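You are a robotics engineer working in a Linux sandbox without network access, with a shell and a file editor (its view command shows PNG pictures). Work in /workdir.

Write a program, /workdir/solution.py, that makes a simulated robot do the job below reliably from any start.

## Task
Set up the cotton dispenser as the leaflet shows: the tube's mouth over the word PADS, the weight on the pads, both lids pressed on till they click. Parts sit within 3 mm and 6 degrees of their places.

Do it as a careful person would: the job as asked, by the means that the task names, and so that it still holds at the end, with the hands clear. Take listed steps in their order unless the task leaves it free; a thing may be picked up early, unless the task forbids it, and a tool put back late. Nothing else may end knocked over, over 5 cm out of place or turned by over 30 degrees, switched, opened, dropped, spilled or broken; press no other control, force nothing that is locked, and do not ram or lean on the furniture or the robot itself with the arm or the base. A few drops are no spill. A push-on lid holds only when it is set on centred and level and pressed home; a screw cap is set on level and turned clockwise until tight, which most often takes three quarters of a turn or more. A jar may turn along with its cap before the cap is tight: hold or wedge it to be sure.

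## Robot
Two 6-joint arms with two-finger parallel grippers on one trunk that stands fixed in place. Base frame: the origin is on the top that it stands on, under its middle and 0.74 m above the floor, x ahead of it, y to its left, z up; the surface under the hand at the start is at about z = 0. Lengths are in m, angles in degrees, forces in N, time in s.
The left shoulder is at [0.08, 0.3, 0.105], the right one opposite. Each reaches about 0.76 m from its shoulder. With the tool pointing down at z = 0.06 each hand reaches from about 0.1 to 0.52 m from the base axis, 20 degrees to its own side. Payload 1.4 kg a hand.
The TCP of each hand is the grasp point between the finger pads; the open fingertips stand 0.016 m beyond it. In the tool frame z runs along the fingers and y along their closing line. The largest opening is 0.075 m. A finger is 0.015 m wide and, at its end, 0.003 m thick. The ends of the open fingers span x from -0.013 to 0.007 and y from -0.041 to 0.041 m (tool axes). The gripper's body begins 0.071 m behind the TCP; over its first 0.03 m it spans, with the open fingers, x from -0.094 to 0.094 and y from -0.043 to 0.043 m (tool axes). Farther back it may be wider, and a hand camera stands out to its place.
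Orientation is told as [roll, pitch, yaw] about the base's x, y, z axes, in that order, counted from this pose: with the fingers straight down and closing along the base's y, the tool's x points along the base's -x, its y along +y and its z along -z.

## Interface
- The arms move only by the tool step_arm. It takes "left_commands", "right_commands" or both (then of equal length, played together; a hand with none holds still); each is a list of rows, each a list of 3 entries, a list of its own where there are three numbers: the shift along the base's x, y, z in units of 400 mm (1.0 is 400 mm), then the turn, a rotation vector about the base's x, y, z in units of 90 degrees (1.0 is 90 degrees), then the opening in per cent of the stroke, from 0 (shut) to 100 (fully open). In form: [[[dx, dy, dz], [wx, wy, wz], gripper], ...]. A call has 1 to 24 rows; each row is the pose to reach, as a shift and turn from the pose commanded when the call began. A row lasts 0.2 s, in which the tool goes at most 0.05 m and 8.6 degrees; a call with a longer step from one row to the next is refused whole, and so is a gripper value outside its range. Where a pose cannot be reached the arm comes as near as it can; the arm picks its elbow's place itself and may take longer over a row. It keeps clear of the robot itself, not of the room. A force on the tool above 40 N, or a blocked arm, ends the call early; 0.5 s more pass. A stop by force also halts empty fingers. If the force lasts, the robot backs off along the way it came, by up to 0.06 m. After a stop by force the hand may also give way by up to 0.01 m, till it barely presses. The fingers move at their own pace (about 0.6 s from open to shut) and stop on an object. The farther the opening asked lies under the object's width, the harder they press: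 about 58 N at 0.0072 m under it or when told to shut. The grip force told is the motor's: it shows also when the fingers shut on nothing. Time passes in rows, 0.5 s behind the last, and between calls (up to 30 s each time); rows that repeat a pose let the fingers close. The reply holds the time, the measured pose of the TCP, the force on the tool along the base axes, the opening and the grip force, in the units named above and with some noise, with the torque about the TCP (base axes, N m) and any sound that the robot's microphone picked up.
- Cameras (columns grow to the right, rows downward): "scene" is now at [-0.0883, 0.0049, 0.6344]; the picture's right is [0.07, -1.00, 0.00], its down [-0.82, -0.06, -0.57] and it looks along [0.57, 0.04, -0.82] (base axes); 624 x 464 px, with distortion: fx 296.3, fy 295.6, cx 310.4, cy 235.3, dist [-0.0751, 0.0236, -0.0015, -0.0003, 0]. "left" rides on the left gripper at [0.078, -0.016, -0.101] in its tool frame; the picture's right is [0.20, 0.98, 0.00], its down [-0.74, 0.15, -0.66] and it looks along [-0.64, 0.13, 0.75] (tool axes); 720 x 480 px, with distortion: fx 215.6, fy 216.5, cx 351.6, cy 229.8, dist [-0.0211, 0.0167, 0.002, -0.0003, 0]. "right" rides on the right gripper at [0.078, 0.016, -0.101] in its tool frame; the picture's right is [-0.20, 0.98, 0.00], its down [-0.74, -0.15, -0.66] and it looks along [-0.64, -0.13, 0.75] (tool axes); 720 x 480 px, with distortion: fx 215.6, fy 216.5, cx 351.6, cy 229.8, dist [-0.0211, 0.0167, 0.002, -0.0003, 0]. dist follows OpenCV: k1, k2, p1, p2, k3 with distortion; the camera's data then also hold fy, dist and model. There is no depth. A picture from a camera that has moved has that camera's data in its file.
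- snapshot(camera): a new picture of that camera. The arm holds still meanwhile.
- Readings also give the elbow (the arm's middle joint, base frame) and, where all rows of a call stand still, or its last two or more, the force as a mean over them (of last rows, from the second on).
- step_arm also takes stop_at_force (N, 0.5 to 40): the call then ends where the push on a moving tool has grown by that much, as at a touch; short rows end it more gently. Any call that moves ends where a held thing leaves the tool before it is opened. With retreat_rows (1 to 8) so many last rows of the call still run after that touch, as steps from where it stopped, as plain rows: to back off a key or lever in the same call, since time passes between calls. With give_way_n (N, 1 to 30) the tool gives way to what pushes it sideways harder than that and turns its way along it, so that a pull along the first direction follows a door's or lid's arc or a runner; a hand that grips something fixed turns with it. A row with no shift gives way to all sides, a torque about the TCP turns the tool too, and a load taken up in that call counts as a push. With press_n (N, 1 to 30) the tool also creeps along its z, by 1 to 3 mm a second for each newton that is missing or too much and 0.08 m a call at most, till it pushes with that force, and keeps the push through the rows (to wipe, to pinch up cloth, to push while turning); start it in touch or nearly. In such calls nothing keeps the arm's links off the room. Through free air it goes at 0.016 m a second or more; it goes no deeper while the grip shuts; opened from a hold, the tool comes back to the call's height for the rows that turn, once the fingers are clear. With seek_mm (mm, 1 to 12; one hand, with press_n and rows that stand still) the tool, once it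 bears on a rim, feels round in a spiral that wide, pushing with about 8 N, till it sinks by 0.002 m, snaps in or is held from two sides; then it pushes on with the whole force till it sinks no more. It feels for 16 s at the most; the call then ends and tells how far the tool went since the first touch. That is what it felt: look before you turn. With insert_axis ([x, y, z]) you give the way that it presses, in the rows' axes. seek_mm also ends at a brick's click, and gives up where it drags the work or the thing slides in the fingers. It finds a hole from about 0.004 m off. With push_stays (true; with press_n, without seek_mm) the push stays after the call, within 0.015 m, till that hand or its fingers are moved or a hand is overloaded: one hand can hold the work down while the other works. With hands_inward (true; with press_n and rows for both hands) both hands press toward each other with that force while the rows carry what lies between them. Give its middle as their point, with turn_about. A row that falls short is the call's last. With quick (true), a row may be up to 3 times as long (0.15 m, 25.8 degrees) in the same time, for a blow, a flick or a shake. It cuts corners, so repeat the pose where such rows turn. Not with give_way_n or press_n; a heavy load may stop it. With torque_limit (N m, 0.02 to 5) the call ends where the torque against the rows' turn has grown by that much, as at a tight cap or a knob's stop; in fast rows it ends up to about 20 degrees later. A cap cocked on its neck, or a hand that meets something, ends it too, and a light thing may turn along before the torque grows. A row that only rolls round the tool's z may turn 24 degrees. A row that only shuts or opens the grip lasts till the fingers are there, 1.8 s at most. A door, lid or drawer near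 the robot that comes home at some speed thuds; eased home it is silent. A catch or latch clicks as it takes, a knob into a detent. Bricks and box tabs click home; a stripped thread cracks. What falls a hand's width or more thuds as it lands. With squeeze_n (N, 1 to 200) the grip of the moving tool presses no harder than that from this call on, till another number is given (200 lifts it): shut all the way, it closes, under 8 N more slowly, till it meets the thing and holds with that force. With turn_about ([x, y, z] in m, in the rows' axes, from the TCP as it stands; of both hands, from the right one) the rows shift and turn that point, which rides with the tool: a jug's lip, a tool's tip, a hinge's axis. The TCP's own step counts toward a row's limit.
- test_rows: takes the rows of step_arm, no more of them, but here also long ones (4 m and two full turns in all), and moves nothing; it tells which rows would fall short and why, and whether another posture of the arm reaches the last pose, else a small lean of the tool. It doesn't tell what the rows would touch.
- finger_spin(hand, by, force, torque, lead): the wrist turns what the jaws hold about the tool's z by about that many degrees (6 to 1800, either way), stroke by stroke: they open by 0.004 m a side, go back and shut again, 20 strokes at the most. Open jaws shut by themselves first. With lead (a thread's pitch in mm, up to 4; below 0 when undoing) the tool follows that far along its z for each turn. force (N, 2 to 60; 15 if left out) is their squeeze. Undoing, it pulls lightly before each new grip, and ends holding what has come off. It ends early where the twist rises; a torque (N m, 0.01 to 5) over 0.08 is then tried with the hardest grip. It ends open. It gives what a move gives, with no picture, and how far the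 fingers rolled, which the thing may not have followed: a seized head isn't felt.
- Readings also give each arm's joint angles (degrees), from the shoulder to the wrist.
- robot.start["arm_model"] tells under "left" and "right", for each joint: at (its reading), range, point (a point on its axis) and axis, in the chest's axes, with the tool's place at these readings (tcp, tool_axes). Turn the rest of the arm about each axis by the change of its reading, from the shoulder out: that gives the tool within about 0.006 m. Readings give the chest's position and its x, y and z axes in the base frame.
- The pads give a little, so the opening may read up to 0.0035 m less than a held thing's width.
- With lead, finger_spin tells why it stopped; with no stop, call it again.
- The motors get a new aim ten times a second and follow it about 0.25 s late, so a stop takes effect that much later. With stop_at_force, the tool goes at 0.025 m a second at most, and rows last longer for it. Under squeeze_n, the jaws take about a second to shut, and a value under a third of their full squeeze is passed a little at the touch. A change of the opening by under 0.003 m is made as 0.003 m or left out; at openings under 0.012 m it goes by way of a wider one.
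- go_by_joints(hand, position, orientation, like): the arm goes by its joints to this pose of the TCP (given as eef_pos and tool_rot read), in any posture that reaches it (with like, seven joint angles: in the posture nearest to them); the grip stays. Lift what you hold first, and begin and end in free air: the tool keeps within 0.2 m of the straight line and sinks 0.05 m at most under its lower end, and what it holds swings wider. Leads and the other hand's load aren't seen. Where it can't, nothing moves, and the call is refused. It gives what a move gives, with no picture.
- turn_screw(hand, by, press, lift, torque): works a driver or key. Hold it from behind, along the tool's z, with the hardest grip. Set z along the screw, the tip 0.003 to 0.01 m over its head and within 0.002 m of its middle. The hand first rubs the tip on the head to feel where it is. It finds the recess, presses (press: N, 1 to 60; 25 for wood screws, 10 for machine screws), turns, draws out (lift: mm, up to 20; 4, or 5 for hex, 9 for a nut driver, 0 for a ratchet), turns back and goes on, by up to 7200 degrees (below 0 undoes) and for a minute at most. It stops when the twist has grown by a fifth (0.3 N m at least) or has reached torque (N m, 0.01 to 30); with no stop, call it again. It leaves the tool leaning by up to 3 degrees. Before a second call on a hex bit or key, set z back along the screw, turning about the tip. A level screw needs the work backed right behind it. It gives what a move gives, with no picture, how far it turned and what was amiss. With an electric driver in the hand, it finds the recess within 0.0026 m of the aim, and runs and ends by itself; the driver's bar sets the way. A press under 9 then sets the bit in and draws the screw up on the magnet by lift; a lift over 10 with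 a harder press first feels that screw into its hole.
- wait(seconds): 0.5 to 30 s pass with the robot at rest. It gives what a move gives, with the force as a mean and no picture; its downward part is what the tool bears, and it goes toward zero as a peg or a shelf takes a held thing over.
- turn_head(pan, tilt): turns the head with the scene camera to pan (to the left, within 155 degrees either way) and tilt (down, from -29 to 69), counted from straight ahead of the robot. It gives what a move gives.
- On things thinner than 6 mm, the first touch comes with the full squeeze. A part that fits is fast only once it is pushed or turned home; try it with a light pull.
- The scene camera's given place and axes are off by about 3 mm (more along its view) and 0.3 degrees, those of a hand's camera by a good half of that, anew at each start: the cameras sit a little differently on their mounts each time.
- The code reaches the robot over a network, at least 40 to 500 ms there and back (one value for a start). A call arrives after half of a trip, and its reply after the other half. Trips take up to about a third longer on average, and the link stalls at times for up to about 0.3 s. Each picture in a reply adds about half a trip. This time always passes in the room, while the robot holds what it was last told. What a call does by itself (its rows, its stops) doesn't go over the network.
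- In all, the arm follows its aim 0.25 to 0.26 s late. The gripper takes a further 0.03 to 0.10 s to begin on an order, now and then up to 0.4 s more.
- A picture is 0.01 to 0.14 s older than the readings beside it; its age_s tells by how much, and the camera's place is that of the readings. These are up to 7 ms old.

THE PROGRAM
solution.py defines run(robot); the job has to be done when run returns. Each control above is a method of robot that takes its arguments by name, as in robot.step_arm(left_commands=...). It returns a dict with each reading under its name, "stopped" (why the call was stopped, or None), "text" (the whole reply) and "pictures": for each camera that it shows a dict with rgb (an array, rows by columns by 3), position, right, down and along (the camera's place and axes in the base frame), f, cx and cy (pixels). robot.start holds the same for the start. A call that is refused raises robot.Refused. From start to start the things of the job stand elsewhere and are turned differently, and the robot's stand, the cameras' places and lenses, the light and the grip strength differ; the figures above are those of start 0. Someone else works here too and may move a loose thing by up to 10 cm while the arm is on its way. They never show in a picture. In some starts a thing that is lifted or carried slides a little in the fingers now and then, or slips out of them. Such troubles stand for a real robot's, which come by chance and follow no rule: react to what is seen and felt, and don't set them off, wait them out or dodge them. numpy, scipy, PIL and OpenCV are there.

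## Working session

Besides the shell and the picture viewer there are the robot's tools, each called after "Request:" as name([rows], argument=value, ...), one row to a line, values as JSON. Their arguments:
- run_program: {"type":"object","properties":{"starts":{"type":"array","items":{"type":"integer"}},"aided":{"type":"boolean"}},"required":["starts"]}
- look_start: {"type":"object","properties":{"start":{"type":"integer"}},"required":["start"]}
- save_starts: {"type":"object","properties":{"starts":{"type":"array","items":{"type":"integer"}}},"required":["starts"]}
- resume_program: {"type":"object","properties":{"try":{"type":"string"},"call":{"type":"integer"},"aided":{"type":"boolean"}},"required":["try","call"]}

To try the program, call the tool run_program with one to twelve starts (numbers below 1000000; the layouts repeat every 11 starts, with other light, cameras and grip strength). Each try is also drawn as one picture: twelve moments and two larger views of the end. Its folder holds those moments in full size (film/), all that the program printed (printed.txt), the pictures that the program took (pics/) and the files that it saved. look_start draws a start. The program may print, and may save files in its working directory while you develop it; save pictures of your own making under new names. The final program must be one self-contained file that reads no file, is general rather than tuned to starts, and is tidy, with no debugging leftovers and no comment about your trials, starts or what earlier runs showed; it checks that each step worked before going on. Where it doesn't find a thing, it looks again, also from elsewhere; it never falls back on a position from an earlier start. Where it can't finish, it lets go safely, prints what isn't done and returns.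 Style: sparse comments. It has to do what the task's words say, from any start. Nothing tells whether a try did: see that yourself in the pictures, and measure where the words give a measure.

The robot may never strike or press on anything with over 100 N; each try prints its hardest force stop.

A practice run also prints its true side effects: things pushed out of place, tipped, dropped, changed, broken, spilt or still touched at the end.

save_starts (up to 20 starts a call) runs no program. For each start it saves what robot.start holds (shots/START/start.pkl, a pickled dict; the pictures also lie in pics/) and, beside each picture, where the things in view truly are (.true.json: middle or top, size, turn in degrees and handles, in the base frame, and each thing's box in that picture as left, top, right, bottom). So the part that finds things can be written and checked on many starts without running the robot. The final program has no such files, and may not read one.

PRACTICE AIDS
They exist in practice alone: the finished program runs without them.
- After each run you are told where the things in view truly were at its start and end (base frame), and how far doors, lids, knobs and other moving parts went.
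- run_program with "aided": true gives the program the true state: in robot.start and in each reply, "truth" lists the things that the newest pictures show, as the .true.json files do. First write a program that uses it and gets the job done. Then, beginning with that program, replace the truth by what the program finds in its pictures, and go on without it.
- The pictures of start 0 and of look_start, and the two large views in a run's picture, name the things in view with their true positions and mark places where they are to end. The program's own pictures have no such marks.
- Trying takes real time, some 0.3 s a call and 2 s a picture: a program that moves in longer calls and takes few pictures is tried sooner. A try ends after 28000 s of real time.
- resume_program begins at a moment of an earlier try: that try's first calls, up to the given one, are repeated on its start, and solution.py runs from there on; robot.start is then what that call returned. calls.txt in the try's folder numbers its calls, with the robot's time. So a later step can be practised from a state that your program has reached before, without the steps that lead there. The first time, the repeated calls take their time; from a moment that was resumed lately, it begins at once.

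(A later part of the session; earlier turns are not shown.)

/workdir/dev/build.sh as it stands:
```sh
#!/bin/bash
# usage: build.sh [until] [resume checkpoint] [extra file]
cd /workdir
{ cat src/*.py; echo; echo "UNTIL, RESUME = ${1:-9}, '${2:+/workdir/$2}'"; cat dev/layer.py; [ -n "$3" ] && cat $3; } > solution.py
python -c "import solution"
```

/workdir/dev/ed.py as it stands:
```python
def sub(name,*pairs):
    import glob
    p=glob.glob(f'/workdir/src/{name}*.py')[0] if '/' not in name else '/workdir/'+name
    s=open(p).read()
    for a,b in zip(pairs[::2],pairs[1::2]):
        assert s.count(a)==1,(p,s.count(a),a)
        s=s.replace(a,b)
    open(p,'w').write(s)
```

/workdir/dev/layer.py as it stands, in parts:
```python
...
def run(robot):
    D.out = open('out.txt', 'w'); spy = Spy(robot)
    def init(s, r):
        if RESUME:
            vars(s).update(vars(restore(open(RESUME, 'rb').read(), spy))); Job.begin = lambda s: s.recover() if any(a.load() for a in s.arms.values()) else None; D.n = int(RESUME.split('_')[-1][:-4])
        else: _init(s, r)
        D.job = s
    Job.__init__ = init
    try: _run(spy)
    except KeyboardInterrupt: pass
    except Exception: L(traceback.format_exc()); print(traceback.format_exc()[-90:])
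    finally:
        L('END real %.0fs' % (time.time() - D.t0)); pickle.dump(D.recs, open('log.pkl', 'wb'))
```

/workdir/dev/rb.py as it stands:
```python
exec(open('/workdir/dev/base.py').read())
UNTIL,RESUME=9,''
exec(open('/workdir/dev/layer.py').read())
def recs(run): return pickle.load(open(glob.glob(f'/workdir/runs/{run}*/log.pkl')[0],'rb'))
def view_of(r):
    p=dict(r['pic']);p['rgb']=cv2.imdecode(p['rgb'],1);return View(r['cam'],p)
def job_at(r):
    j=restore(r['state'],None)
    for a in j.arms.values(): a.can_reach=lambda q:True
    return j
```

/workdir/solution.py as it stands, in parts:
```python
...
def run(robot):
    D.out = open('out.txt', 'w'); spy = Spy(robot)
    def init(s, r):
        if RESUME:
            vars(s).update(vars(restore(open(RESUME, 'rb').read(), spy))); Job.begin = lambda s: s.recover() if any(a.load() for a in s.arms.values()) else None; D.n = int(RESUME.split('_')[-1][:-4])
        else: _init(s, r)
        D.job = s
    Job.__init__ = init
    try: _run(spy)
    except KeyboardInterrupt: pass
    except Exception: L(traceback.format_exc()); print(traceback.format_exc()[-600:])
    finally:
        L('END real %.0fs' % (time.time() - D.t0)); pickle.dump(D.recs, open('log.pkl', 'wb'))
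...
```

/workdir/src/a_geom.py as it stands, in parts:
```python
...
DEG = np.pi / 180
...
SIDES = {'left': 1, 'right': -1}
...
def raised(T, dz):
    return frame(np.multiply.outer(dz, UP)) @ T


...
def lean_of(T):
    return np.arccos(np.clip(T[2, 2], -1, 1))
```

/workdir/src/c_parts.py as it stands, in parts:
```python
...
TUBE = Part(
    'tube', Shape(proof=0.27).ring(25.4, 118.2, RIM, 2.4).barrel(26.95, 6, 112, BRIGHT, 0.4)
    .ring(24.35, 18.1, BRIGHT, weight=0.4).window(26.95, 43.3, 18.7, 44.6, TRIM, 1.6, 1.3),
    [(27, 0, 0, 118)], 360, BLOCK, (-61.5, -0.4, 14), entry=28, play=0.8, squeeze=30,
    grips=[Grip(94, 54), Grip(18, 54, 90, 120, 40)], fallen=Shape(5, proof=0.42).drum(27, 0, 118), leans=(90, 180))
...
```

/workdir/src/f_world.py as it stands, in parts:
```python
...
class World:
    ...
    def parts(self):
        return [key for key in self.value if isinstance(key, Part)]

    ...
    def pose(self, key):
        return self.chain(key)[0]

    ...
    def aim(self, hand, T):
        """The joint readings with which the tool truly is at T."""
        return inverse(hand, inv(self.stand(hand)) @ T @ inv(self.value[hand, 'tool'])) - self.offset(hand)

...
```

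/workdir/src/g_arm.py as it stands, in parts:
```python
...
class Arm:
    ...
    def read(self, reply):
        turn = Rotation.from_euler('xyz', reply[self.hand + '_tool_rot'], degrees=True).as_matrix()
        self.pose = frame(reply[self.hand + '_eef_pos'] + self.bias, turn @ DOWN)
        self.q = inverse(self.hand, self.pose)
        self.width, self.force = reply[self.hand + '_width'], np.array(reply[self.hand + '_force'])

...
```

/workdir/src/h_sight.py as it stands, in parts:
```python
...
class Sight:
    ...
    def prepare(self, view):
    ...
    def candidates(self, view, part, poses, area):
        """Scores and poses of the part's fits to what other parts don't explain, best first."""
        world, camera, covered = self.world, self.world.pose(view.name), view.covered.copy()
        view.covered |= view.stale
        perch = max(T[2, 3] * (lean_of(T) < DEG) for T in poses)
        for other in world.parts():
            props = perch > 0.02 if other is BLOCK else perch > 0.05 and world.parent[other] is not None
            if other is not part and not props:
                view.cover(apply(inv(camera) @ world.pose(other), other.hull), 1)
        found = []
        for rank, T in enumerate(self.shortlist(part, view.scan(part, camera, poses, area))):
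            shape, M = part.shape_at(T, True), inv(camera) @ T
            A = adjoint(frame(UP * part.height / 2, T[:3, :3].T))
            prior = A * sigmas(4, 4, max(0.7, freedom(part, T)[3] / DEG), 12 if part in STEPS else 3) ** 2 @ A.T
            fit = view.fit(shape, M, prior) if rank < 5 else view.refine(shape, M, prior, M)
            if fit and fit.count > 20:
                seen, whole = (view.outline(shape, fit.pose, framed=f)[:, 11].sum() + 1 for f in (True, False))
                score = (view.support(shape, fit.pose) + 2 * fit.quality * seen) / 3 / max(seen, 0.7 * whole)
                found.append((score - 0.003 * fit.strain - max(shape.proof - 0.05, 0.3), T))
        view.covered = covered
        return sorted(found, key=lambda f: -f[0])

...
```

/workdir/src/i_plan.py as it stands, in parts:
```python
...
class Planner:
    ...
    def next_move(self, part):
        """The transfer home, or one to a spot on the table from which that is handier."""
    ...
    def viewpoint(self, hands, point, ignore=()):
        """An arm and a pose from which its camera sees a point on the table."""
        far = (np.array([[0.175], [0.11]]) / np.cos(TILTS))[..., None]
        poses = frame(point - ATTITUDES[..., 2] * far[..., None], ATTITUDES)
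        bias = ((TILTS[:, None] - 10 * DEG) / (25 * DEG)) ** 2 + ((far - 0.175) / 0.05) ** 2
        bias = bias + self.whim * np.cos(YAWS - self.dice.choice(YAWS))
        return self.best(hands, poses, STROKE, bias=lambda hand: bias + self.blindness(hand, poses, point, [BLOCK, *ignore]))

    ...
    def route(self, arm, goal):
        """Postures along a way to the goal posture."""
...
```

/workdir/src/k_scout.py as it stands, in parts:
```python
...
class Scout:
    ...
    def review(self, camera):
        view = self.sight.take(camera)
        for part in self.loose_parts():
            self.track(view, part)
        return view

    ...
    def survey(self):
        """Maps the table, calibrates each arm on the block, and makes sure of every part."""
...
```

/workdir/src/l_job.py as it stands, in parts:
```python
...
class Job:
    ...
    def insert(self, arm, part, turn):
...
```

Request:
run_program(starts=[40,41,42,43,44,45,46,47,48,49,50,51], aided=true)

```text
start 40: the program ran to its end; ended at 10 s after 3 calls; force stops 0; side effects: none; picture: runs/029_start40/film.png
truly, at the start (base frame, m): dispenser block middle [0.26, 0.273, 0.014], turned -98.0 degrees; pad tube middle [0.423, 0.445, 0.059], turned -75.0 degrees; cotton pad stack middle [0.443, 0.526, 0.033], turned -89.0 degrees; steel weight middle [0.136, 0.383, 0.012], turned -62.0 degrees; square bud jar middle [0.377, 0.034, 0.044], turned -82.0 degrees; cotton bud sheaf middle [0.157, -0.078, 0.037], turned -119.0 degrees; toner bottle middle [0.365, -0.134, 0.053], turned -108.0 degrees; round bamboo lid middle [0.231, 0.459, 0.014], turned -114.0 degrees; square bamboo lid middle [0.12, 0.003, 0.014], turned -80.0 degrees; wipe drawer middle [0.395, -0.222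, 0.015], turned -89.0 degrees; green unit frame middle [0.338, -0.405, 0.059], turned -90.0 degrees; wipe drawer middle [0.235, -0.31, 0.015], turned -88.0 degrees; wipe drawer middle [0.24, -0.22, 0.015], turned -92.0 degrees; drawer unit leaflet middle [0.549, -0.495, 0.133], turned -90.0 degrees
truly, at the end (base frame, m): dispenser block middle [0.26, 0.273, 0.014], turned -98.0 degrees; pad tube middle [0.423, 0.445, 0.059], turned -75.0 degrees; cotton pad stack middle [0.443, 0.526, 0.033], turned -89.0 degrees; steel weight middle [0.136, 0.383, 0.012], turned -62.0 degrees; square bud jar middle [0.377, 0.034, 0.044], turned -82.0 degrees; cotton bud sheaf middle [0.157, -0.078, 0.037], turned -119.0 degrees; toner bottle middle [0.365, -0.134, 0.053], turned -108.0 degrees; round bamboo lid middle [0.231, 0.459, 0.014], turned -114.0 degrees; square bamboo lid middle [0.12, 0.003, 0.014], turned -80.0 degrees
                                        ~^^^^^^^^^^^^^^^^^^^^^^^^^^^^^^^^^^^^^^
  File "solution.py", line 1915, in _
    r = go(); L('    cands', [(round(float(c[0]), 2), *(c[1][:2, 3] * 1000).round().astype(int).tolist()) for c in r[:4]]); return r
  File "solution.py", line 1891, in <lambda>
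    setattr(cls, name, lambda s, *a, **k: f(lambda: orig(s, *a, **k), s, *a, **k))
                                                    ~~~~^^^^^^^^^^^^
  File "solution.py", line 1082, in candidates
    perch = max(T[2, 3] for T in poses if lean_of(T) < DEG)
ValueError: max() iterable argument is empty

start 41: the program ran to its end; ended at 10 s after 3 calls; force stops 0; side effects: none; picture: runs/029_start41/film.png
truly, at the start (base frame, m): dispenser block middle [0.297, 0.122, 0.014], turned -59.0 degrees; pad tube middle [0.36, 0.294, 0.059], turned -78.0 degrees; cotton pad stack middle [0.325, 0.404, 0.033], turned -63.0 degrees; steel weight middle [0.256, 0.283, 0.012], turned -93.0 degrees; square bud jar middle [0.472, -0.101, 0.044], turned -97.0 degrees; cotton bud sheaf middle [0.314, -0.282, 0.037], turned -113.0 degrees; toner bottle middle [0.454, -0.233, 0.053], turned -85.0 degrees; round bamboo lid middle [0.166, 0.307, 0.014], turned -82.0 degrees; square bamboo lid middle [0.333, -0.173, 0.014], turned -52.0 degrees; wipe drawer middle [0.445, -0.372, 0.015], turned -89.0 degrees; wipe drawer middle [0.29, -0.37, 0.015], turned -92.0 degrees; dispenser leaflet middle [0.556, 0.182, 0.133], turned -89.0 degrees; wipe drawer middle [0.285, -0.46, 0.015], turned -88.0 degrees; green unit frame middle [0.388, -0.555, 0.059], turned -90.0 degrees; drawer unit leaflet middle [0.599, -0.645, 0.133], turned -90.0 degrees
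truly, at the end (base frame, m): dispenser block middle [0.297, 0.122, 0.014], turned -59.0 degrees; pad tube middle [0.36, 0.294, 0.059], turned -78.0 degrees; cotton pad stack middle [0.325, 0.404, 0.033], turned -63.0 degrees; steel weight middle [0.256, 0.283, 0.012], turned -93.0 degrees; square bud jar middle [0.472, -0.101, 0.044], turned -97.0 degrees; cotton bud sheaf middle [0.314, -0.282, 0.037], turned -113.0 degrees; toner bottle middle [0.454, -0.233, 0.053], turned -85.0 degrees; round bamboo lid middle [0.166, 0.307, 0.014], turned -82.0 degrees; square bamboo lid middle [0.333, -0.173, 0.014], turned -52.0 degrees
                                        ~^^^^^^^^^^^^^^^^^^^^^^^^^^^^^^^^^^^^^^
  File "solution.py", line 1915, in _
    r = go(); L('    cands', [(round(float(c[0]), 2), *(c[1][:2, 3] * 1000).round().astype(int).tolist()) for c in r[:4]]); return r
  File "solution.py", line 1891, in <lambda>
    setattr(cls, name, lambda s, *a, **k: f(lambda: orig(s, *a, **k), s, *a, **k))
                                                    ~~~~^^^^^^^^^^^^
  File "solution.py", line 1082, in candidates
    perch = max(T[2, 3] for T in poses if lean_of(T) < DEG)
ValueError: max() iterable argument is empty

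start 42: the program ran to its end; ended at 10 s after 3 calls; force stops 0; side effects: none; picture: runs/029_start42/film.png
truly, at the start (base frame, m): dispenser block middle [0.39, 0.106, 0.014], turned -81.0 degrees; pad tube middle [0.459, 0.312, 0.059], turned -52.0 degrees; cotton pad stack middle [0.269, 0.415, 0.033], turned -114.0 degrees; steel weight middle [0.206, 0.197, 0.012], turned -128.0 degrees; square bud jar middle [0.424, -0.131, 0.044], turned -115.0 degrees; cotton bud sheaf middle [0.198, -0.226, 0.037], turned -75.0 degrees; toner bottle middle [0.448, -0.254, 0.053], turned -83.0 degrees; round bamboo lid middle [0.162, 0.31, 0.014], turned -76.0 degrees; square bamboo lid middle [0.255, -0.121, 0.014], turned -101.0 degrees; wipe drawer middle [0.445, -0.372, 0.015], turned -89.0 degrees; wipe drawer middle [0.29, -0.37, 0.015], turned -92.0 degrees; wipe drawer middle [0.285, -0.46, 0.015], turned -88.0 degrees; green unit frame middle [0.388, -0.555, 0.059], turned -90.0 degrees; dispenser leaflet middle [0.594, 0.025, 0.133], turned -88.0 degrees; drawer unit leaflet middle [0.599, -0.645, 0.133], turned -90.0 degrees
truly, at the end (base frame, m): dispenser block middle [0.39, 0.106, 0.014], turned -81.0 degrees; pad tube middle [0.459, 0.312, 0.059], turned -52.0 degrees; cotton pad stack middle [0.269, 0.415, 0.033], turned -114.0 degrees; steel weight middle [0.206, 0.197, 0.012], turned -128.0 degrees; square bud jar middle [0.424, -0.131, 0.044], turned -115.0 degrees; cotton bud sheaf middle [0.198, -0.226, 0.037], turned -75.0 degrees; toner bottle middle [0.448, -0.254, 0.053], turned -83.0 degrees; round bamboo lid middle [0.162, 0.31, 0.014], turned -76.0 degrees; square bamboo lid middle [0.255, -0.121, 0.014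], turned -101.0 degrees
                                        ~^^^^^^^^^^^^^^^^^^^^^^^^^^^^^^^^^^^^^^
  File "solution.py", line 1915, in _
    r = go(); L('    cands', [(round(float(c[0]), 2), *(c[1][:2, 3] * 1000).round().astype(int).tolist()) for c in r[:4]]); return r
  File "solution.py", line 1891, in <lambda>
    setattr(cls, name, lambda s, *a, **k: f(lambda: orig(s, *a, **k), s, *a, **k))
                                                    ~~~~^^^^^^^^^^^^
  File "solution.py", line 1082, in candidates
    perch = max(T[2, 3] for T in poses if lean_of(T) < DEG)
ValueError: max() iterable argument is empty

start 43: the program ran to its end; ended at 10 s after 3 calls; force stops 0; side effects: none; picture: runs/029_start43/film.png
truly, at the start (base frame, m): dispenser block middle [0.282, 0.125, 0.014], turned -93.0 degrees; pad tube middle [0.407, 0.309, 0.059], turned -85.0 degrees; cotton pad stack middle [0.415, 0.411, 0.033], turned -81.0 degrees; steel weight middle [0.205, 0.303, 0.012], turned -117.0 degrees; square bud jar middle [0.344, -0.14, 0.044], turned -95.0 degrees; cotton bud sheaf middle [0.145, -0.234, 0.037], turned -104.0 degrees; toner bottle middle [0.359, -0.217, 0.053], turned -65.0 degrees; round bamboo lid middle [0.217, 0.417, 0.014], turned -52.0 degrees; square bamboo lid middle [0.199, -0.135, 0.014], turned -54.0 degrees; wipe drawer middle [0.395, -0.322, 0.015], turned -89.0 degrees; wipe drawer middle [0.24, -0.32, 0.015], turned -92.0 degrees; wipe drawer middle [0.235, -0.41, 0.015], turned -88.0 degrees; green unit frame middle [0.338, -0.505, 0.059], turned -90.0 degrees; dispenser leaflet middle [0.525, 0.03, 0.133], turned -97.0 degrees; drawer unit leaflet middle [0.549, -0.595, 0.133], turned -90.0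 degrees
truly, at the end (base frame, m): dispenser block middle [0.282, 0.125, 0.014], turned -93.0 degrees; pad tube middle [0.407, 0.309, 0.059], turned -85.0 degrees; cotton pad stack middle [0.415, 0.411, 0.033], turned -81.0 degrees; steel weight middle [0.205, 0.303, 0.012], turned -117.0 degrees; square bud jar middle [0.344, -0.14, 0.044], turned -95.0 degrees; cotton bud sheaf middle [0.145, -0.234, 0.037], turned -104.0 degrees; toner bottle middle [0.359, -0.217, 0.053], turned -65.0 degrees; round bamboo lid middle [0.217, 0.417, 0.014], turned -52.0 degrees; square bamboo lid middle [0.199, -0.135, 0.014], turned -54.0 degrees
                                        ~^^^^^^^^^^^^^^^^^^^^^^^^^^^^^^^^^^^^^^
  File "solution.py", line 1915, in _
    r = go(); L('    cands', [(round(float(c[0]), 2), *(c[1][:2, 3] * 1000).round().astype(int).tolist()) for c in r[:4]]); return r
  File "solution.py", line 1891, in <lambda>
    setattr(cls, name, lambda s, *a, **k: f(lambda: orig(s, *a, **k), s, *a, **k))
                                                    ~~~~^^^^^^^^^^^^
  File "solution.py", line 1082, in candidates
    perch = max(T[2, 3] for T in poses if lean_of(T) < DEG)
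ValueError: max() iterable argument is empty

start 44: the program ran to its end; ended at 10 s after 3 calls; force stops 0; side effects: none; picture: runs/029_start44/film.png
truly, at the start (base frame, m): dispenser block middle [0.355, 0.114, 0.014], turned -121.0 degrees; pad tube middle [0.324, 0.285, 0.059], turned -24.0 degrees; cotton pad stack middle [0.234, 0.347, 0.033], turned -112.0 degrees; steel weight middle [0.168, 0.183, 0.012], turned -74.0 degrees; square bud jar middle [0.499, -0.148, 0.044], turned -88.0 degrees; cotton bud sheaf middle [0.426, -0.297, 0.037], turned -82.0 degrees; toner bottle middle [0.511, -0.257, 0.053], turned -64.0 degrees; round bamboo lid middle [0.158, 0.347, 0.014], turned -84.0 degrees; square bamboo lid middle [0.207, -0.197, 0.014], turned -89.0 degrees; wipe drawer middle [0.445, -0.372, 0.015], turned -89.0 degrees; wipe drawer middle [0.29, -0.37, 0.015], turned -92.0 degrees; wipe drawer middle [0.285, -0.46, 0.015], turned -88.0 degrees; dispenser leaflet middle [0.595, 0.116, 0.133], turned -93.0 degrees; green unit frame middle [0.388, -0.555, 0.059], turned -90.0 degrees; drawer unit leaflet middle [0.599, -0.645, 0.133], turned -90.0 degrees
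truly, at the end (base frame, m): dispenser block middle [0.355, 0.114, 0.014], turned -121.0 degrees; pad tube middle [0.324, 0.285, 0.059], turned -24.0 degrees; cotton pad stack middle [0.234, 0.347, 0.033], turned -112.0 degrees; steel weight middle [0.168, 0.183, 0.012], turned -74.0 degrees; square bud jar middle [0.499, -0.148, 0.044], turned -88.0 degrees; cotton bud sheaf middle [0.426, -0.297, 0.037], turned -82.0 degrees; toner bottle middle [0.511, -0.257, 0.053], turned -64.0 degrees; round bamboo lid middle [0.158, 0.347, 0.014], turned -84.0 degrees; square bamboo lid middle [0.207, -0.197, 0.014], turned -89.0 degrees
                                        ~^^^^^^^^^^^^^^^^^^^^^^^^^^^^^^^^^^^^^^
  File "solution.py", line 1915, in _
    r = go(); L('    cands', [(round(float(c[0]), 2), *(c[1][:2, 3] * 1000).round().astype(int).tolist()) for c in r[:4]]); return r
  File "solution.py", line 1891, in <lambda>
    setattr(cls, name, lambda s, *a, **k: f(lambda: orig(s, *a, **k), s, *a, **k))
                                                    ~~~~^^^^^^^^^^^^
  File "solution.py", line 1082, in candidates
    perch = max(T[2, 3] for T in poses if lean_of(T) < DEG)
ValueError: max() iterable argument is empty

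start 45: the program ran to its end; ended at 11 s after 3 calls; force stops 0; side effects: none; picture: runs/029_start45/film.png
truly, at the start (base frame, m): dispenser block middle [0.371, 0.115, 0.014], turned -105.0 degrees; pad tube middle [0.374, 0.288, 0.059], turned -59.0 degrees; cotton pad stack middle [0.482, 0.385, 0.033], turned -92.0 degrees; steel weight middle [0.252, 0.285, 0.012], turned -95.0 degrees; square bud jar middle [0.465, -0.215, 0.044], turned -93.0 degrees; cotton bud sheaf middle [0.341, -0.254, 0.037], turned -84.0 degrees; toner bottle middle [0.519, -0.291, 0.053], turned -71.0 degrees; round bamboo lid middle [0.244, 0.366, 0.014], turned -123.0 degrees; square bamboo lid middle [0.211, -0.216, 0.014], turned -116.0 degrees; wipe drawer middle [0.445, -0.372, 0.015], turned -89.0 degrees; wipe drawer middle [0.29, -0.37, 0.015], turned -92.0 degrees; wipe drawer middle [0.285, -0.46, 0.015], turned -88.0 degrees; green unit frame middle [0.388, -0.555, 0.059], turned -90.0 degrees; dispenser leaflet middle [0.58, 0.046, 0.133], turned -93.0 degrees; drawer unit leaflet middle [0.599, -0.645, 0.133], turned -90.0 degrees
truly, at the end (base frame, m): dispenser block middle [0.371, 0.115, 0.014], turned -105.0 degrees; pad tube middle [0.374, 0.288, 0.059], turned -59.0 degrees; cotton pad stack middle [0.482, 0.385, 0.033], turned -92.0 degrees; steel weight middle [0.252, 0.285, 0.012], turned -95.0 degrees; square bud jar middle [0.465, -0.215, 0.044], turned -93.0 degrees; cotton bud sheaf middle [0.341, -0.254, 0.037], turned -84.0 degrees; toner bottle middle [0.519, -0.291, 0.053], turned -71.0 degrees; round bamboo lid middle [0.244, 0.366, 0.014], turned -123.0 degrees; square bamboo lid middle [0.211, -0.216,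 0.014], turned -116.0 degrees
                                        ~^^^^^^^^^^^^^^^^^^^^^^^^^^^^^^^^^^^^^^
  File "solution.py", line 1915, in _
    r = go(); L('    cands', [(round(float(c[0]), 2), *(c[1][:2, 3] * 1000).round().astype(int).tolist()) for c in r[:4]]); return r
  File "solution.py", line 1891, in <lambda>
    setattr(cls, name, lambda s, *a, **k: f(lambda: orig(s, *a, **k), s, *a, **k))
                                                    ~~~~^^^^^^^^^^^^
  File "solution.py", line 1082, in candidates
    perch = max(T[2, 3] for T in poses if lean_of(T) < DEG)
ValueError: max() iterable argument is empty

start 46: the program ran to its end; ended at 10 s after 3 calls; force stops 0; side effects: none; picture: runs/029_start46/film.png
truly, at the start (base frame, m): dispenser block middle [0.321, 0.108, 0.014], turned -58.0 degrees; pad tube middle [0.283, 0.283, 0.059], turned -20.0 degrees; cotton pad stack middle [0.27, 0.399, 0.033], turned -83.0 degrees; steel weight middle [0.18, 0.232, 0.012], turned -78.0 degrees; square bud jar middle [0.403, -0.173, 0.044], turned -67.0 degrees; cotton bud sheaf middle [0.342, -0.294, 0.037], turned -120.0 degrees; toner bottle middle [0.454, -0.24, 0.053], turned -91.0 degrees; round bamboo lid middle [0.182, 0.365, 0.014], turned -102.0 degrees; square bamboo lid middle [0.172, -0.106, 0.014], turned -106.0 degrees; wipe drawer middle [0.445, -0.372, 0.015], turned -89.0 degrees; wipe drawer middle [0.29, -0.37, 0.015], turned -92.0 degrees; wipe drawer middle [0.285, -0.46, 0.015], turned -88.0 degrees; green unit frame middle [0.388, -0.555, 0.059], turned -90.0 degrees; dispenser leaflet middle [0.582, 0.02, 0.133], turned -90.0 degrees; drawer unit leaflet middle [0.599, -0.645, 0.133], turned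 -90.0 degrees
truly, at the end (base frame, m): dispenser block middle [0.321, 0.108, 0.014], turned -58.0 degrees; pad tube middle [0.283, 0.283, 0.059], turned -20.0 degrees; cotton pad stack middle [0.27, 0.399, 0.033], turned -83.0 degrees; steel weight middle [0.18, 0.232, 0.012], turned -78.0 degrees; square bud jar middle [0.403, -0.173, 0.044], turned -67.0 degrees; cotton bud sheaf middle [0.342, -0.294, 0.037], turned -120.0 degrees; toner bottle middle [0.454, -0.24, 0.053], turned -91.0 degrees; round bamboo lid middle [0.182, 0.365, 0.014], turned -102.0 degrees; square bamboo lid middle [0.172, -0.106, 0.014], turned -106.0 degrees
                                        ~^^^^^^^^^^^^^^^^^^^^^^^^^^^^^^^^^^^^^^
  File "solution.py", line 1915, in _
    r = go(); L('    cands', [(round(float(c[0]), 2), *(c[1][:2, 3] * 1000).round().astype(int).tolist()) for c in r[:4]]); return r
  File "solution.py", line 1891, in <lambda>
    setattr(cls, name, lambda s, *a, **k: f(lambda: orig(s, *a, **k), s, *a, **k))
                                                    ~~~~^^^^^^^^^^^^
  File "solution.py", line 1082, in candidates
    perch = max(T[2, 3] for T in poses if lean_of(T) < DEG)
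ValueError: max() iterable argument is empty

start 47: the program ran to its end; ended at 10 s after 3 calls; force stops 0; side effects: none; picture: runs/029_start47/film.png
truly, at the start (base frame, m): dispenser block middle [0.342, 0.216, 0.014], turned -88.0 degrees; pad tube middle [0.39, 0.401, 0.059], turned -28.0 degrees; cotton pad stack middle [0.475, 0.393, 0.033], turned -104.0 degrees; steel weight middle [0.186, 0.322, 0.012], turned -54.0 degrees; square bud jar middle [0.358, -0.143, 0.044], turned -87.0 degrees; cotton bud sheaf middle [0.236, -0.147, 0.037], turned -112.0 degrees; toner bottle middle [0.483, -0.199, 0.053], turned -84.0 degrees; square bamboo lid middle [0.25, 0.011, 0.014], turned -84.0 degrees; wipe drawer middle [0.445, -0.272, 0.015], turned -89.0 degrees; wipe drawer middle [0.29, -0.27, 0.015], turned -92.0 degrees; wipe drawer middle [0.285, -0.36, 0.015], turned -88.0 degrees; green unit frame middle [0.388, -0.455, 0.059], turned -90.0 degrees; dispenser leaflet middle [0.548, 0.113, 0.133], turned -85.0 degrees; drawer unit leaflet middle [0.599, -0.545, 0.133], turned -90.0 degrees
truly, at the end (base frame, m): dispenser block middle [0.342, 0.216, 0.014], turned -88.0 degrees; pad tube middle [0.39, 0.401, 0.059], turned -28.0 degrees; cotton pad stack middle [0.475, 0.393, 0.033], turned -104.0 degrees; steel weight middle [0.186, 0.322, 0.012], turned -54.0 degrees; square bud jar middle [0.358, -0.143, 0.044], turned -87.0 degrees; cotton bud sheaf middle [0.236, -0.147, 0.037], turned -112.0 degrees; toner bottle middle [0.483, -0.199, 0.053], turned -84.0 degrees; round bamboo lid middle [0.198, 0.43, 0.014], turned -92.0 degrees; square bamboo lid middle [0.25, 0.011, 0.014], turned -84.0 degrees
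                                        ~^^^^^^^^^^^^^^^^^^^^^^^^^^^^^^^^^^^^^^
  File "solution.py", line 1915, in _
    r = go(); L('    cands', [(round(float(c[0]), 2), *(c[1][:2, 3] * 1000).round().astype(int).tolist()) for c in r[:4]]); return r
  File "solution.py", line 1891, in <lambda>
    setattr(cls, name, lambda s, *a, **k: f(lambda: orig(s, *a, **k), s, *a, **k))
                                                    ~~~~^^^^^^^^^^^^
  File "solution.py", line 1082, in candidates
    perch = max(T[2, 3] for T in poses if lean_of(T) < DEG)
ValueError: max() iterable argument is empty

start 48: the program ran to its end; ended at 9 s after 3 calls; force stops 0; side effects: none; picture: runs/029_start48/film.png
truly, at the start (base frame, m): dispenser block middle [0.376, 0.125, 0.014], turned -66.0 degrees; pad tube middle [0.397, 0.295, 0.059], turned -47.0 degrees; cotton pad stack middle [0.335, 0.408, 0.033], turned -104.0 degrees; steel weight middle [0.178, 0.172, 0.012], turned -69.0 degrees; square bud jar middle [0.392, -0.145, 0.044], turned -131.0 degrees; cotton bud sheaf middle [0.263, -0.163, 0.037], turned -111.0 degrees; toner bottle middle [0.442, -0.278, 0.053], turned -95.0 degrees; round bamboo lid middle [0.252, 0.294, 0.014], turned -105.0 degrees; square bamboo lid middle [0.161, -0.125, 0.014], turned -91.0 degrees; wipe drawer middle [0.445, -0.372, 0.015], turned -89.0 degrees; wipe drawer middle [0.29, -0.37, 0.015], turned -92.0 degrees; wipe drawer middle [0.285, -0.46, 0.015], turned -88.0 degrees; dispenser leaflet middle [0.587, 0.097, 0.133], turned -91.0 degrees; green unit frame middle [0.388, -0.555, 0.059], turned -90.0 degrees; drawer unit leaflet middle [0.599, -0.645, 0.133], turned -90.0 degrees
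truly, at the end (base frame, m): dispenser block middle [0.376, 0.125, 0.014], turned -66.0 degrees; pad tube middle [0.397, 0.295, 0.059], turned -47.0 degrees; cotton pad stack middle [0.335, 0.408, 0.033], turned -104.0 degrees; steel weight middle [0.178, 0.172, 0.012], turned -69.0 degrees; square bud jar middle [0.392, -0.145, 0.044], turned -131.0 degrees; cotton bud sheaf middle [0.263, -0.163, 0.037], turned -111.0 degrees; toner bottle middle [0.442, -0.278, 0.053], turned -95.0 degrees; round bamboo lid middle [0.252, 0.294, 0.014], turned -105.0 degrees; square bamboo lid middle [0.161, -0.125, 0.014], turned -91.0 degrees
                                        ~^^^^^^^^^^^^^^^^^^^^^^^^^^^^^^^^^^^^^^
  File "solution.py", line 1915, in _
    r = go(); L('    cands', [(round(float(c[0]), 2), *(c[1][:2, 3] * 1000).round().astype(int).tolist()) for c in r[:4]]); return r
  File "solution.py", line 1891, in <lambda>
    setattr(cls, name, lambda s, *a, **k: f(lambda: orig(s, *a, **k), s, *a, **k))
                                                    ~~~~^^^^^^^^^^^^
  File "solution.py", line 1082, in candidates
    perch = max(T[2, 3] for T in poses if lean_of(T) < DEG)
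ValueError: max() iterable argument is empty

start 49: the program ran to its end; ended at 10 s after 3 calls; force stops 0; side effects: none; picture: runs/029_start49/film.png
truly, at the start (base frame, m): dispenser block middle [0.335, 0.129, 0.014], turned -97.0 degrees; pad tube middle [0.359, 0.29, 0.059], turned -52.0 degrees; cotton pad stack middle [0.271, 0.336, 0.033], turned -90.0 degrees; steel weight middle [0.164, 0.279, 0.012], turned -51.0 degrees; square bud jar middle [0.344, -0.148, 0.044], turned -88.0 degrees; cotton bud sheaf middle [0.357, -0.246, 0.037], turned -96.0 degrees; toner bottle middle [0.442, -0.249, 0.053], turned -63.0 degrees; square bamboo lid middle [0.142, -0.063, 0.014], turned -90.0 degrees; wipe drawer middle [0.395, -0.372, 0.015], turned -89.0 degrees; wipe drawer middle [0.24, -0.37, 0.015], turned -92.0 degrees; wipe drawer middle [0.235, -0.46, 0.015], turned -88.0 degrees; green unit frame middle [0.338, -0.555, 0.059], turned -90.0 degrees; dispenser leaflet middle [0.529, 0.033, 0.133], turned -93.0 degrees; drawer unit leaflet middle [0.549, -0.645, 0.133], turned -90.0 degrees
truly, at the end (base frame, m): dispenser block middle [0.335, 0.129, 0.014], turned -97.0 degrees; pad tube middle [0.359, 0.29, 0.059], turned -52.0 degrees; cotton pad stack middle [0.271, 0.336, 0.033], turned -90.0 degrees; steel weight middle [0.164, 0.279, 0.012], turned -51.0 degrees; square bud jar middle [0.344, -0.148, 0.044], turned -88.0 degrees; cotton bud sheaf middle [0.357, -0.246, 0.037], turned -96.0 degrees; toner bottle middle [0.442, -0.249, 0.053], turned -63.0 degrees; round bamboo lid middle [0.192, 0.398, 0.014], turned -87.0 degrees; square bamboo lid middle [0.142, -0.063, 0.014], turned -90.0 degrees
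                                        ~^^^^^^^^^^^^^^^^^^^^^^^^^^^^^^^^^^^^^^
  File "solution.py", line 1915, in _
    r = go(); L('    cands', [(round(float(c[0]), 2), *(c[1][:2, 3] * 1000).round().astype(int).tolist()) for c in r[:4]]); return r
  File "solution.py", line 1891, in <lambda>
    setattr(cls, name, lambda s, *a, **k: f(lambda: orig(s, *a, **k), s, *a, **k))
                                                    ~~~~^^^^^^^^^^^^
  File "solution.py", line 1082, in candidates
    perch = max(T[2, 3] for T in poses if lean_of(T) < DEG)
ValueError: max() iterable argument is empty

start 50: the program ran to its end; ended at 10 s after 3 calls; force stops 0; side effects: none; picture: runs/029_start50/film.png
truly, at the start (base frame, m): dispenser block middle [0.386, 0.102, 0.014], turned -98.0 degrees; pad tube middle [0.376, 0.277, 0.059], turned -47.0 degrees; cotton pad stack middle [0.339, 0.415, 0.033], turned -74.0 degrees; steel weight middle [0.177, 0.238, 0.012], turned -91.0 degrees; square bud jar middle [0.385, -0.144, 0.044], turned -80.0 degrees; cotton bud sheaf middle [0.416, -0.295, 0.037], turned -59.0 degrees; toner bottle middle [0.505, -0.193, 0.053], turned -54.0 degrees; round bamboo lid middle [0.232, 0.362, 0.014], turned -112.0 degrees; square bamboo lid middle [0.28, -0.154, 0.014], turned -54.0 degrees; wipe drawer middle [0.445, -0.372, 0.015], turned -89.0 degrees; wipe drawer middle [0.29, -0.37, 0.015], turned -92.0 degrees; wipe drawer middle [0.285, -0.46, 0.015], turned -88.0 degrees; green unit frame middle [0.388, -0.555, 0.059], turned -90.0 degrees; dispenser leaflet middle [0.581, 0.127, 0.133], turned -91.0 degrees; drawer unit leaflet middle [0.599, -0.645, 0.133], turned -90.0 degrees
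truly, at the end (base frame, m): dispenser block middle [0.386, 0.102, 0.014], turned -98.0 degrees; pad tube middle [0.376, 0.277, 0.059], turned -47.0 degrees; cotton pad stack middle [0.339, 0.415, 0.033], turned -74.0 degrees; steel weight middle [0.177, 0.238, 0.012], turned -91.0 degrees; square bud jar middle [0.385, -0.144, 0.044], turned -80.0 degrees; cotton bud sheaf middle [0.416, -0.295, 0.037], turned -59.0 degrees; toner bottle middle [0.505, -0.193, 0.053], turned -54.0 degrees; round bamboo lid middle [0.232, 0.362, 0.014], turned -112.0 degrees; square bamboo lid middle [0.28, -0.154, 0.014], turned -54.0 degrees
                                        ~^^^^^^^^^^^^^^^^^^^^^^^^^^^^^^^^^^^^^^
  File "solution.py", line 1915, in _
    r = go(); L('    cands', [(round(float(c[0]), 2), *(c[1][:2, 3] * 1000).round().astype(int).tolist()) for c in r[:4]]); return r
  File "solution.py", line 1891, in <lambda>
    setattr(cls, name, lambda s, *a, **k: f(lambda: orig(s, *a, **k), s, *a, **k))
                                                    ~~~~^^^^^^^^^^^^
  File "solution.py", line 1082, in candidates
    perch = max(T[2, 3] for T in poses if lean_of(T) < DEG)
ValueError: max() iterable argument is empty

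start 51: the program ran to its end; ended at 10 s after 3 calls; force stops 0; side effects: none; picture: runs/029_start51/film.png
truly, at the start (base frame, m): dispenser block middle [0.26, 0.273, 0.014], turned -98.0 degrees; pad tube middle [0.423, 0.445, 0.059], turned -75.0 degrees; cotton pad stack middle [0.443, 0.526, 0.033], turned -89.0 degrees; steel weight middle [0.136, 0.383, 0.012], turned -62.0 degrees; square bud jar middle [0.377, 0.034, 0.044], turned -82.0 degrees; cotton bud sheaf middle [0.157, -0.078, 0.037], turned -119.0 degrees; toner bottle middle [0.365, -0.134, 0.053], turned -108.0 degrees; round bamboo lid middle [0.231, 0.459, 0.014], turned -114.0 degrees; square bamboo lid middle [0.12, 0.003, 0.014], turned -80.0 degrees; wipe drawer middle [0.395, -0.222, 0.015], turned -89.0 degrees; green unit frame middle [0.338, -0.405, 0.059], turned -90.0 degrees; wipe drawer middle [0.235, -0.31, 0.015], turned -88.0 degrees; wipe drawer middle [0.24, -0.22, 0.015], turned -92.0 degrees; drawer unit leaflet middle [0.549, -0.495, 0.133], turned -90.0 degrees
truly, at the end (base frame, m): dispenser block middle [0.26, 0.273, 0.014], turned -98.0 degrees; pad tube middle [0.423, 0.445, 0.059], turned -75.0 degrees; cotton pad stack middle [0.443, 0.526, 0.033], turned -89.0 degrees; steel weight middle [0.136, 0.383, 0.012], turned -62.0 degrees; square bud jar middle [0.377, 0.034, 0.044], turned -82.0 degrees; cotton bud sheaf middle [0.157, -0.078, 0.037], turned -119.0 degrees; toner bottle middle [0.365, -0.134, 0.053], turned -108.0 degrees; round bamboo lid middle [0.231, 0.459, 0.014], turned -114.0 degrees; square bamboo lid middle [0.12, 0.003, 0.014], turned -80.0 degrees
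                                        ~^^^^^^^^^^^^^^^^^^^^^^^^^^^^^^^^^^^^^^
  File "solution.py", line 1915, in _
    r = go(); L('    cands', [(round(float(c[0]), 2), *(c[1][:2, 3] * 1000).round().astype(int).tolist()) for c in r[:4]]); return r
  File "solution.py", line 1891, in <lambda>
    setattr(cls, name, lambda s, *a, **k: f(lambda: orig(s, *a, **k), s, *a, **k))
                                                    ~~~~^^^^^^^^^^^^
  File "solution.py", line 1082, in candidates
    perch = max(T[2, 3] for T in poses if lean_of(T) < DEG)
ValueError: max() iterable argument is empty
```

```bash
cd /workdir; python - <<'E'
import sys; sys.path.insert(0,'dev')
from ed import sub
sub('h_','perch = max(T[2, 3] for T in poses if lean_of(T) < DEG)','perch = max(T[2, 3] * (lean_of(T) < DEG) for T in poses)')
sub('dev/layer.py','print(traceback.format_exc()[-600:])','print(traceback.format_exc()[-90:])')
E
cat > dev/smoke.py <<'E'
exec(open('/workdir/dev/rb.py').read())
P=[r for r in recs('027_start33') if r['kind']=='pic']
j=job_at(P[0]);v=j.sight.prepare(view_of(P[0]));j.sight.take=lambda c:v;j.scout.find=lambda p:None;j.scout.view_of=lambda *a,**k:v
j.scout.survey();print([p.name for p in j.world.parts()])
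j.scout.review('scene');o=j.planner.next_move(TUBE);j.planner.viewpoint(SIDES,np.array([.3,0,0]))
j.planner.route(o.arm,j.world.aim(o.arm.hand,raised(j.world.pose(TUBE)@o.grasp,.05)));print('smoke ok')
E
python dev/smoke.py && python -m pyflakes --version 2>&1 | head -1; echo "D.most = 12; D.cap = 2900" > /tmp/x.py; dev/build.sh 9 "" /tmp/x.py
```

```text
['leaflet', 'leaflet', 'block', 'toner', 'bud sheaf', 'round lid', 'square lid', 'pad stack', 'tube', 'jar', 'weight']
smoke ok
python3.13: No module named pyflakes
```

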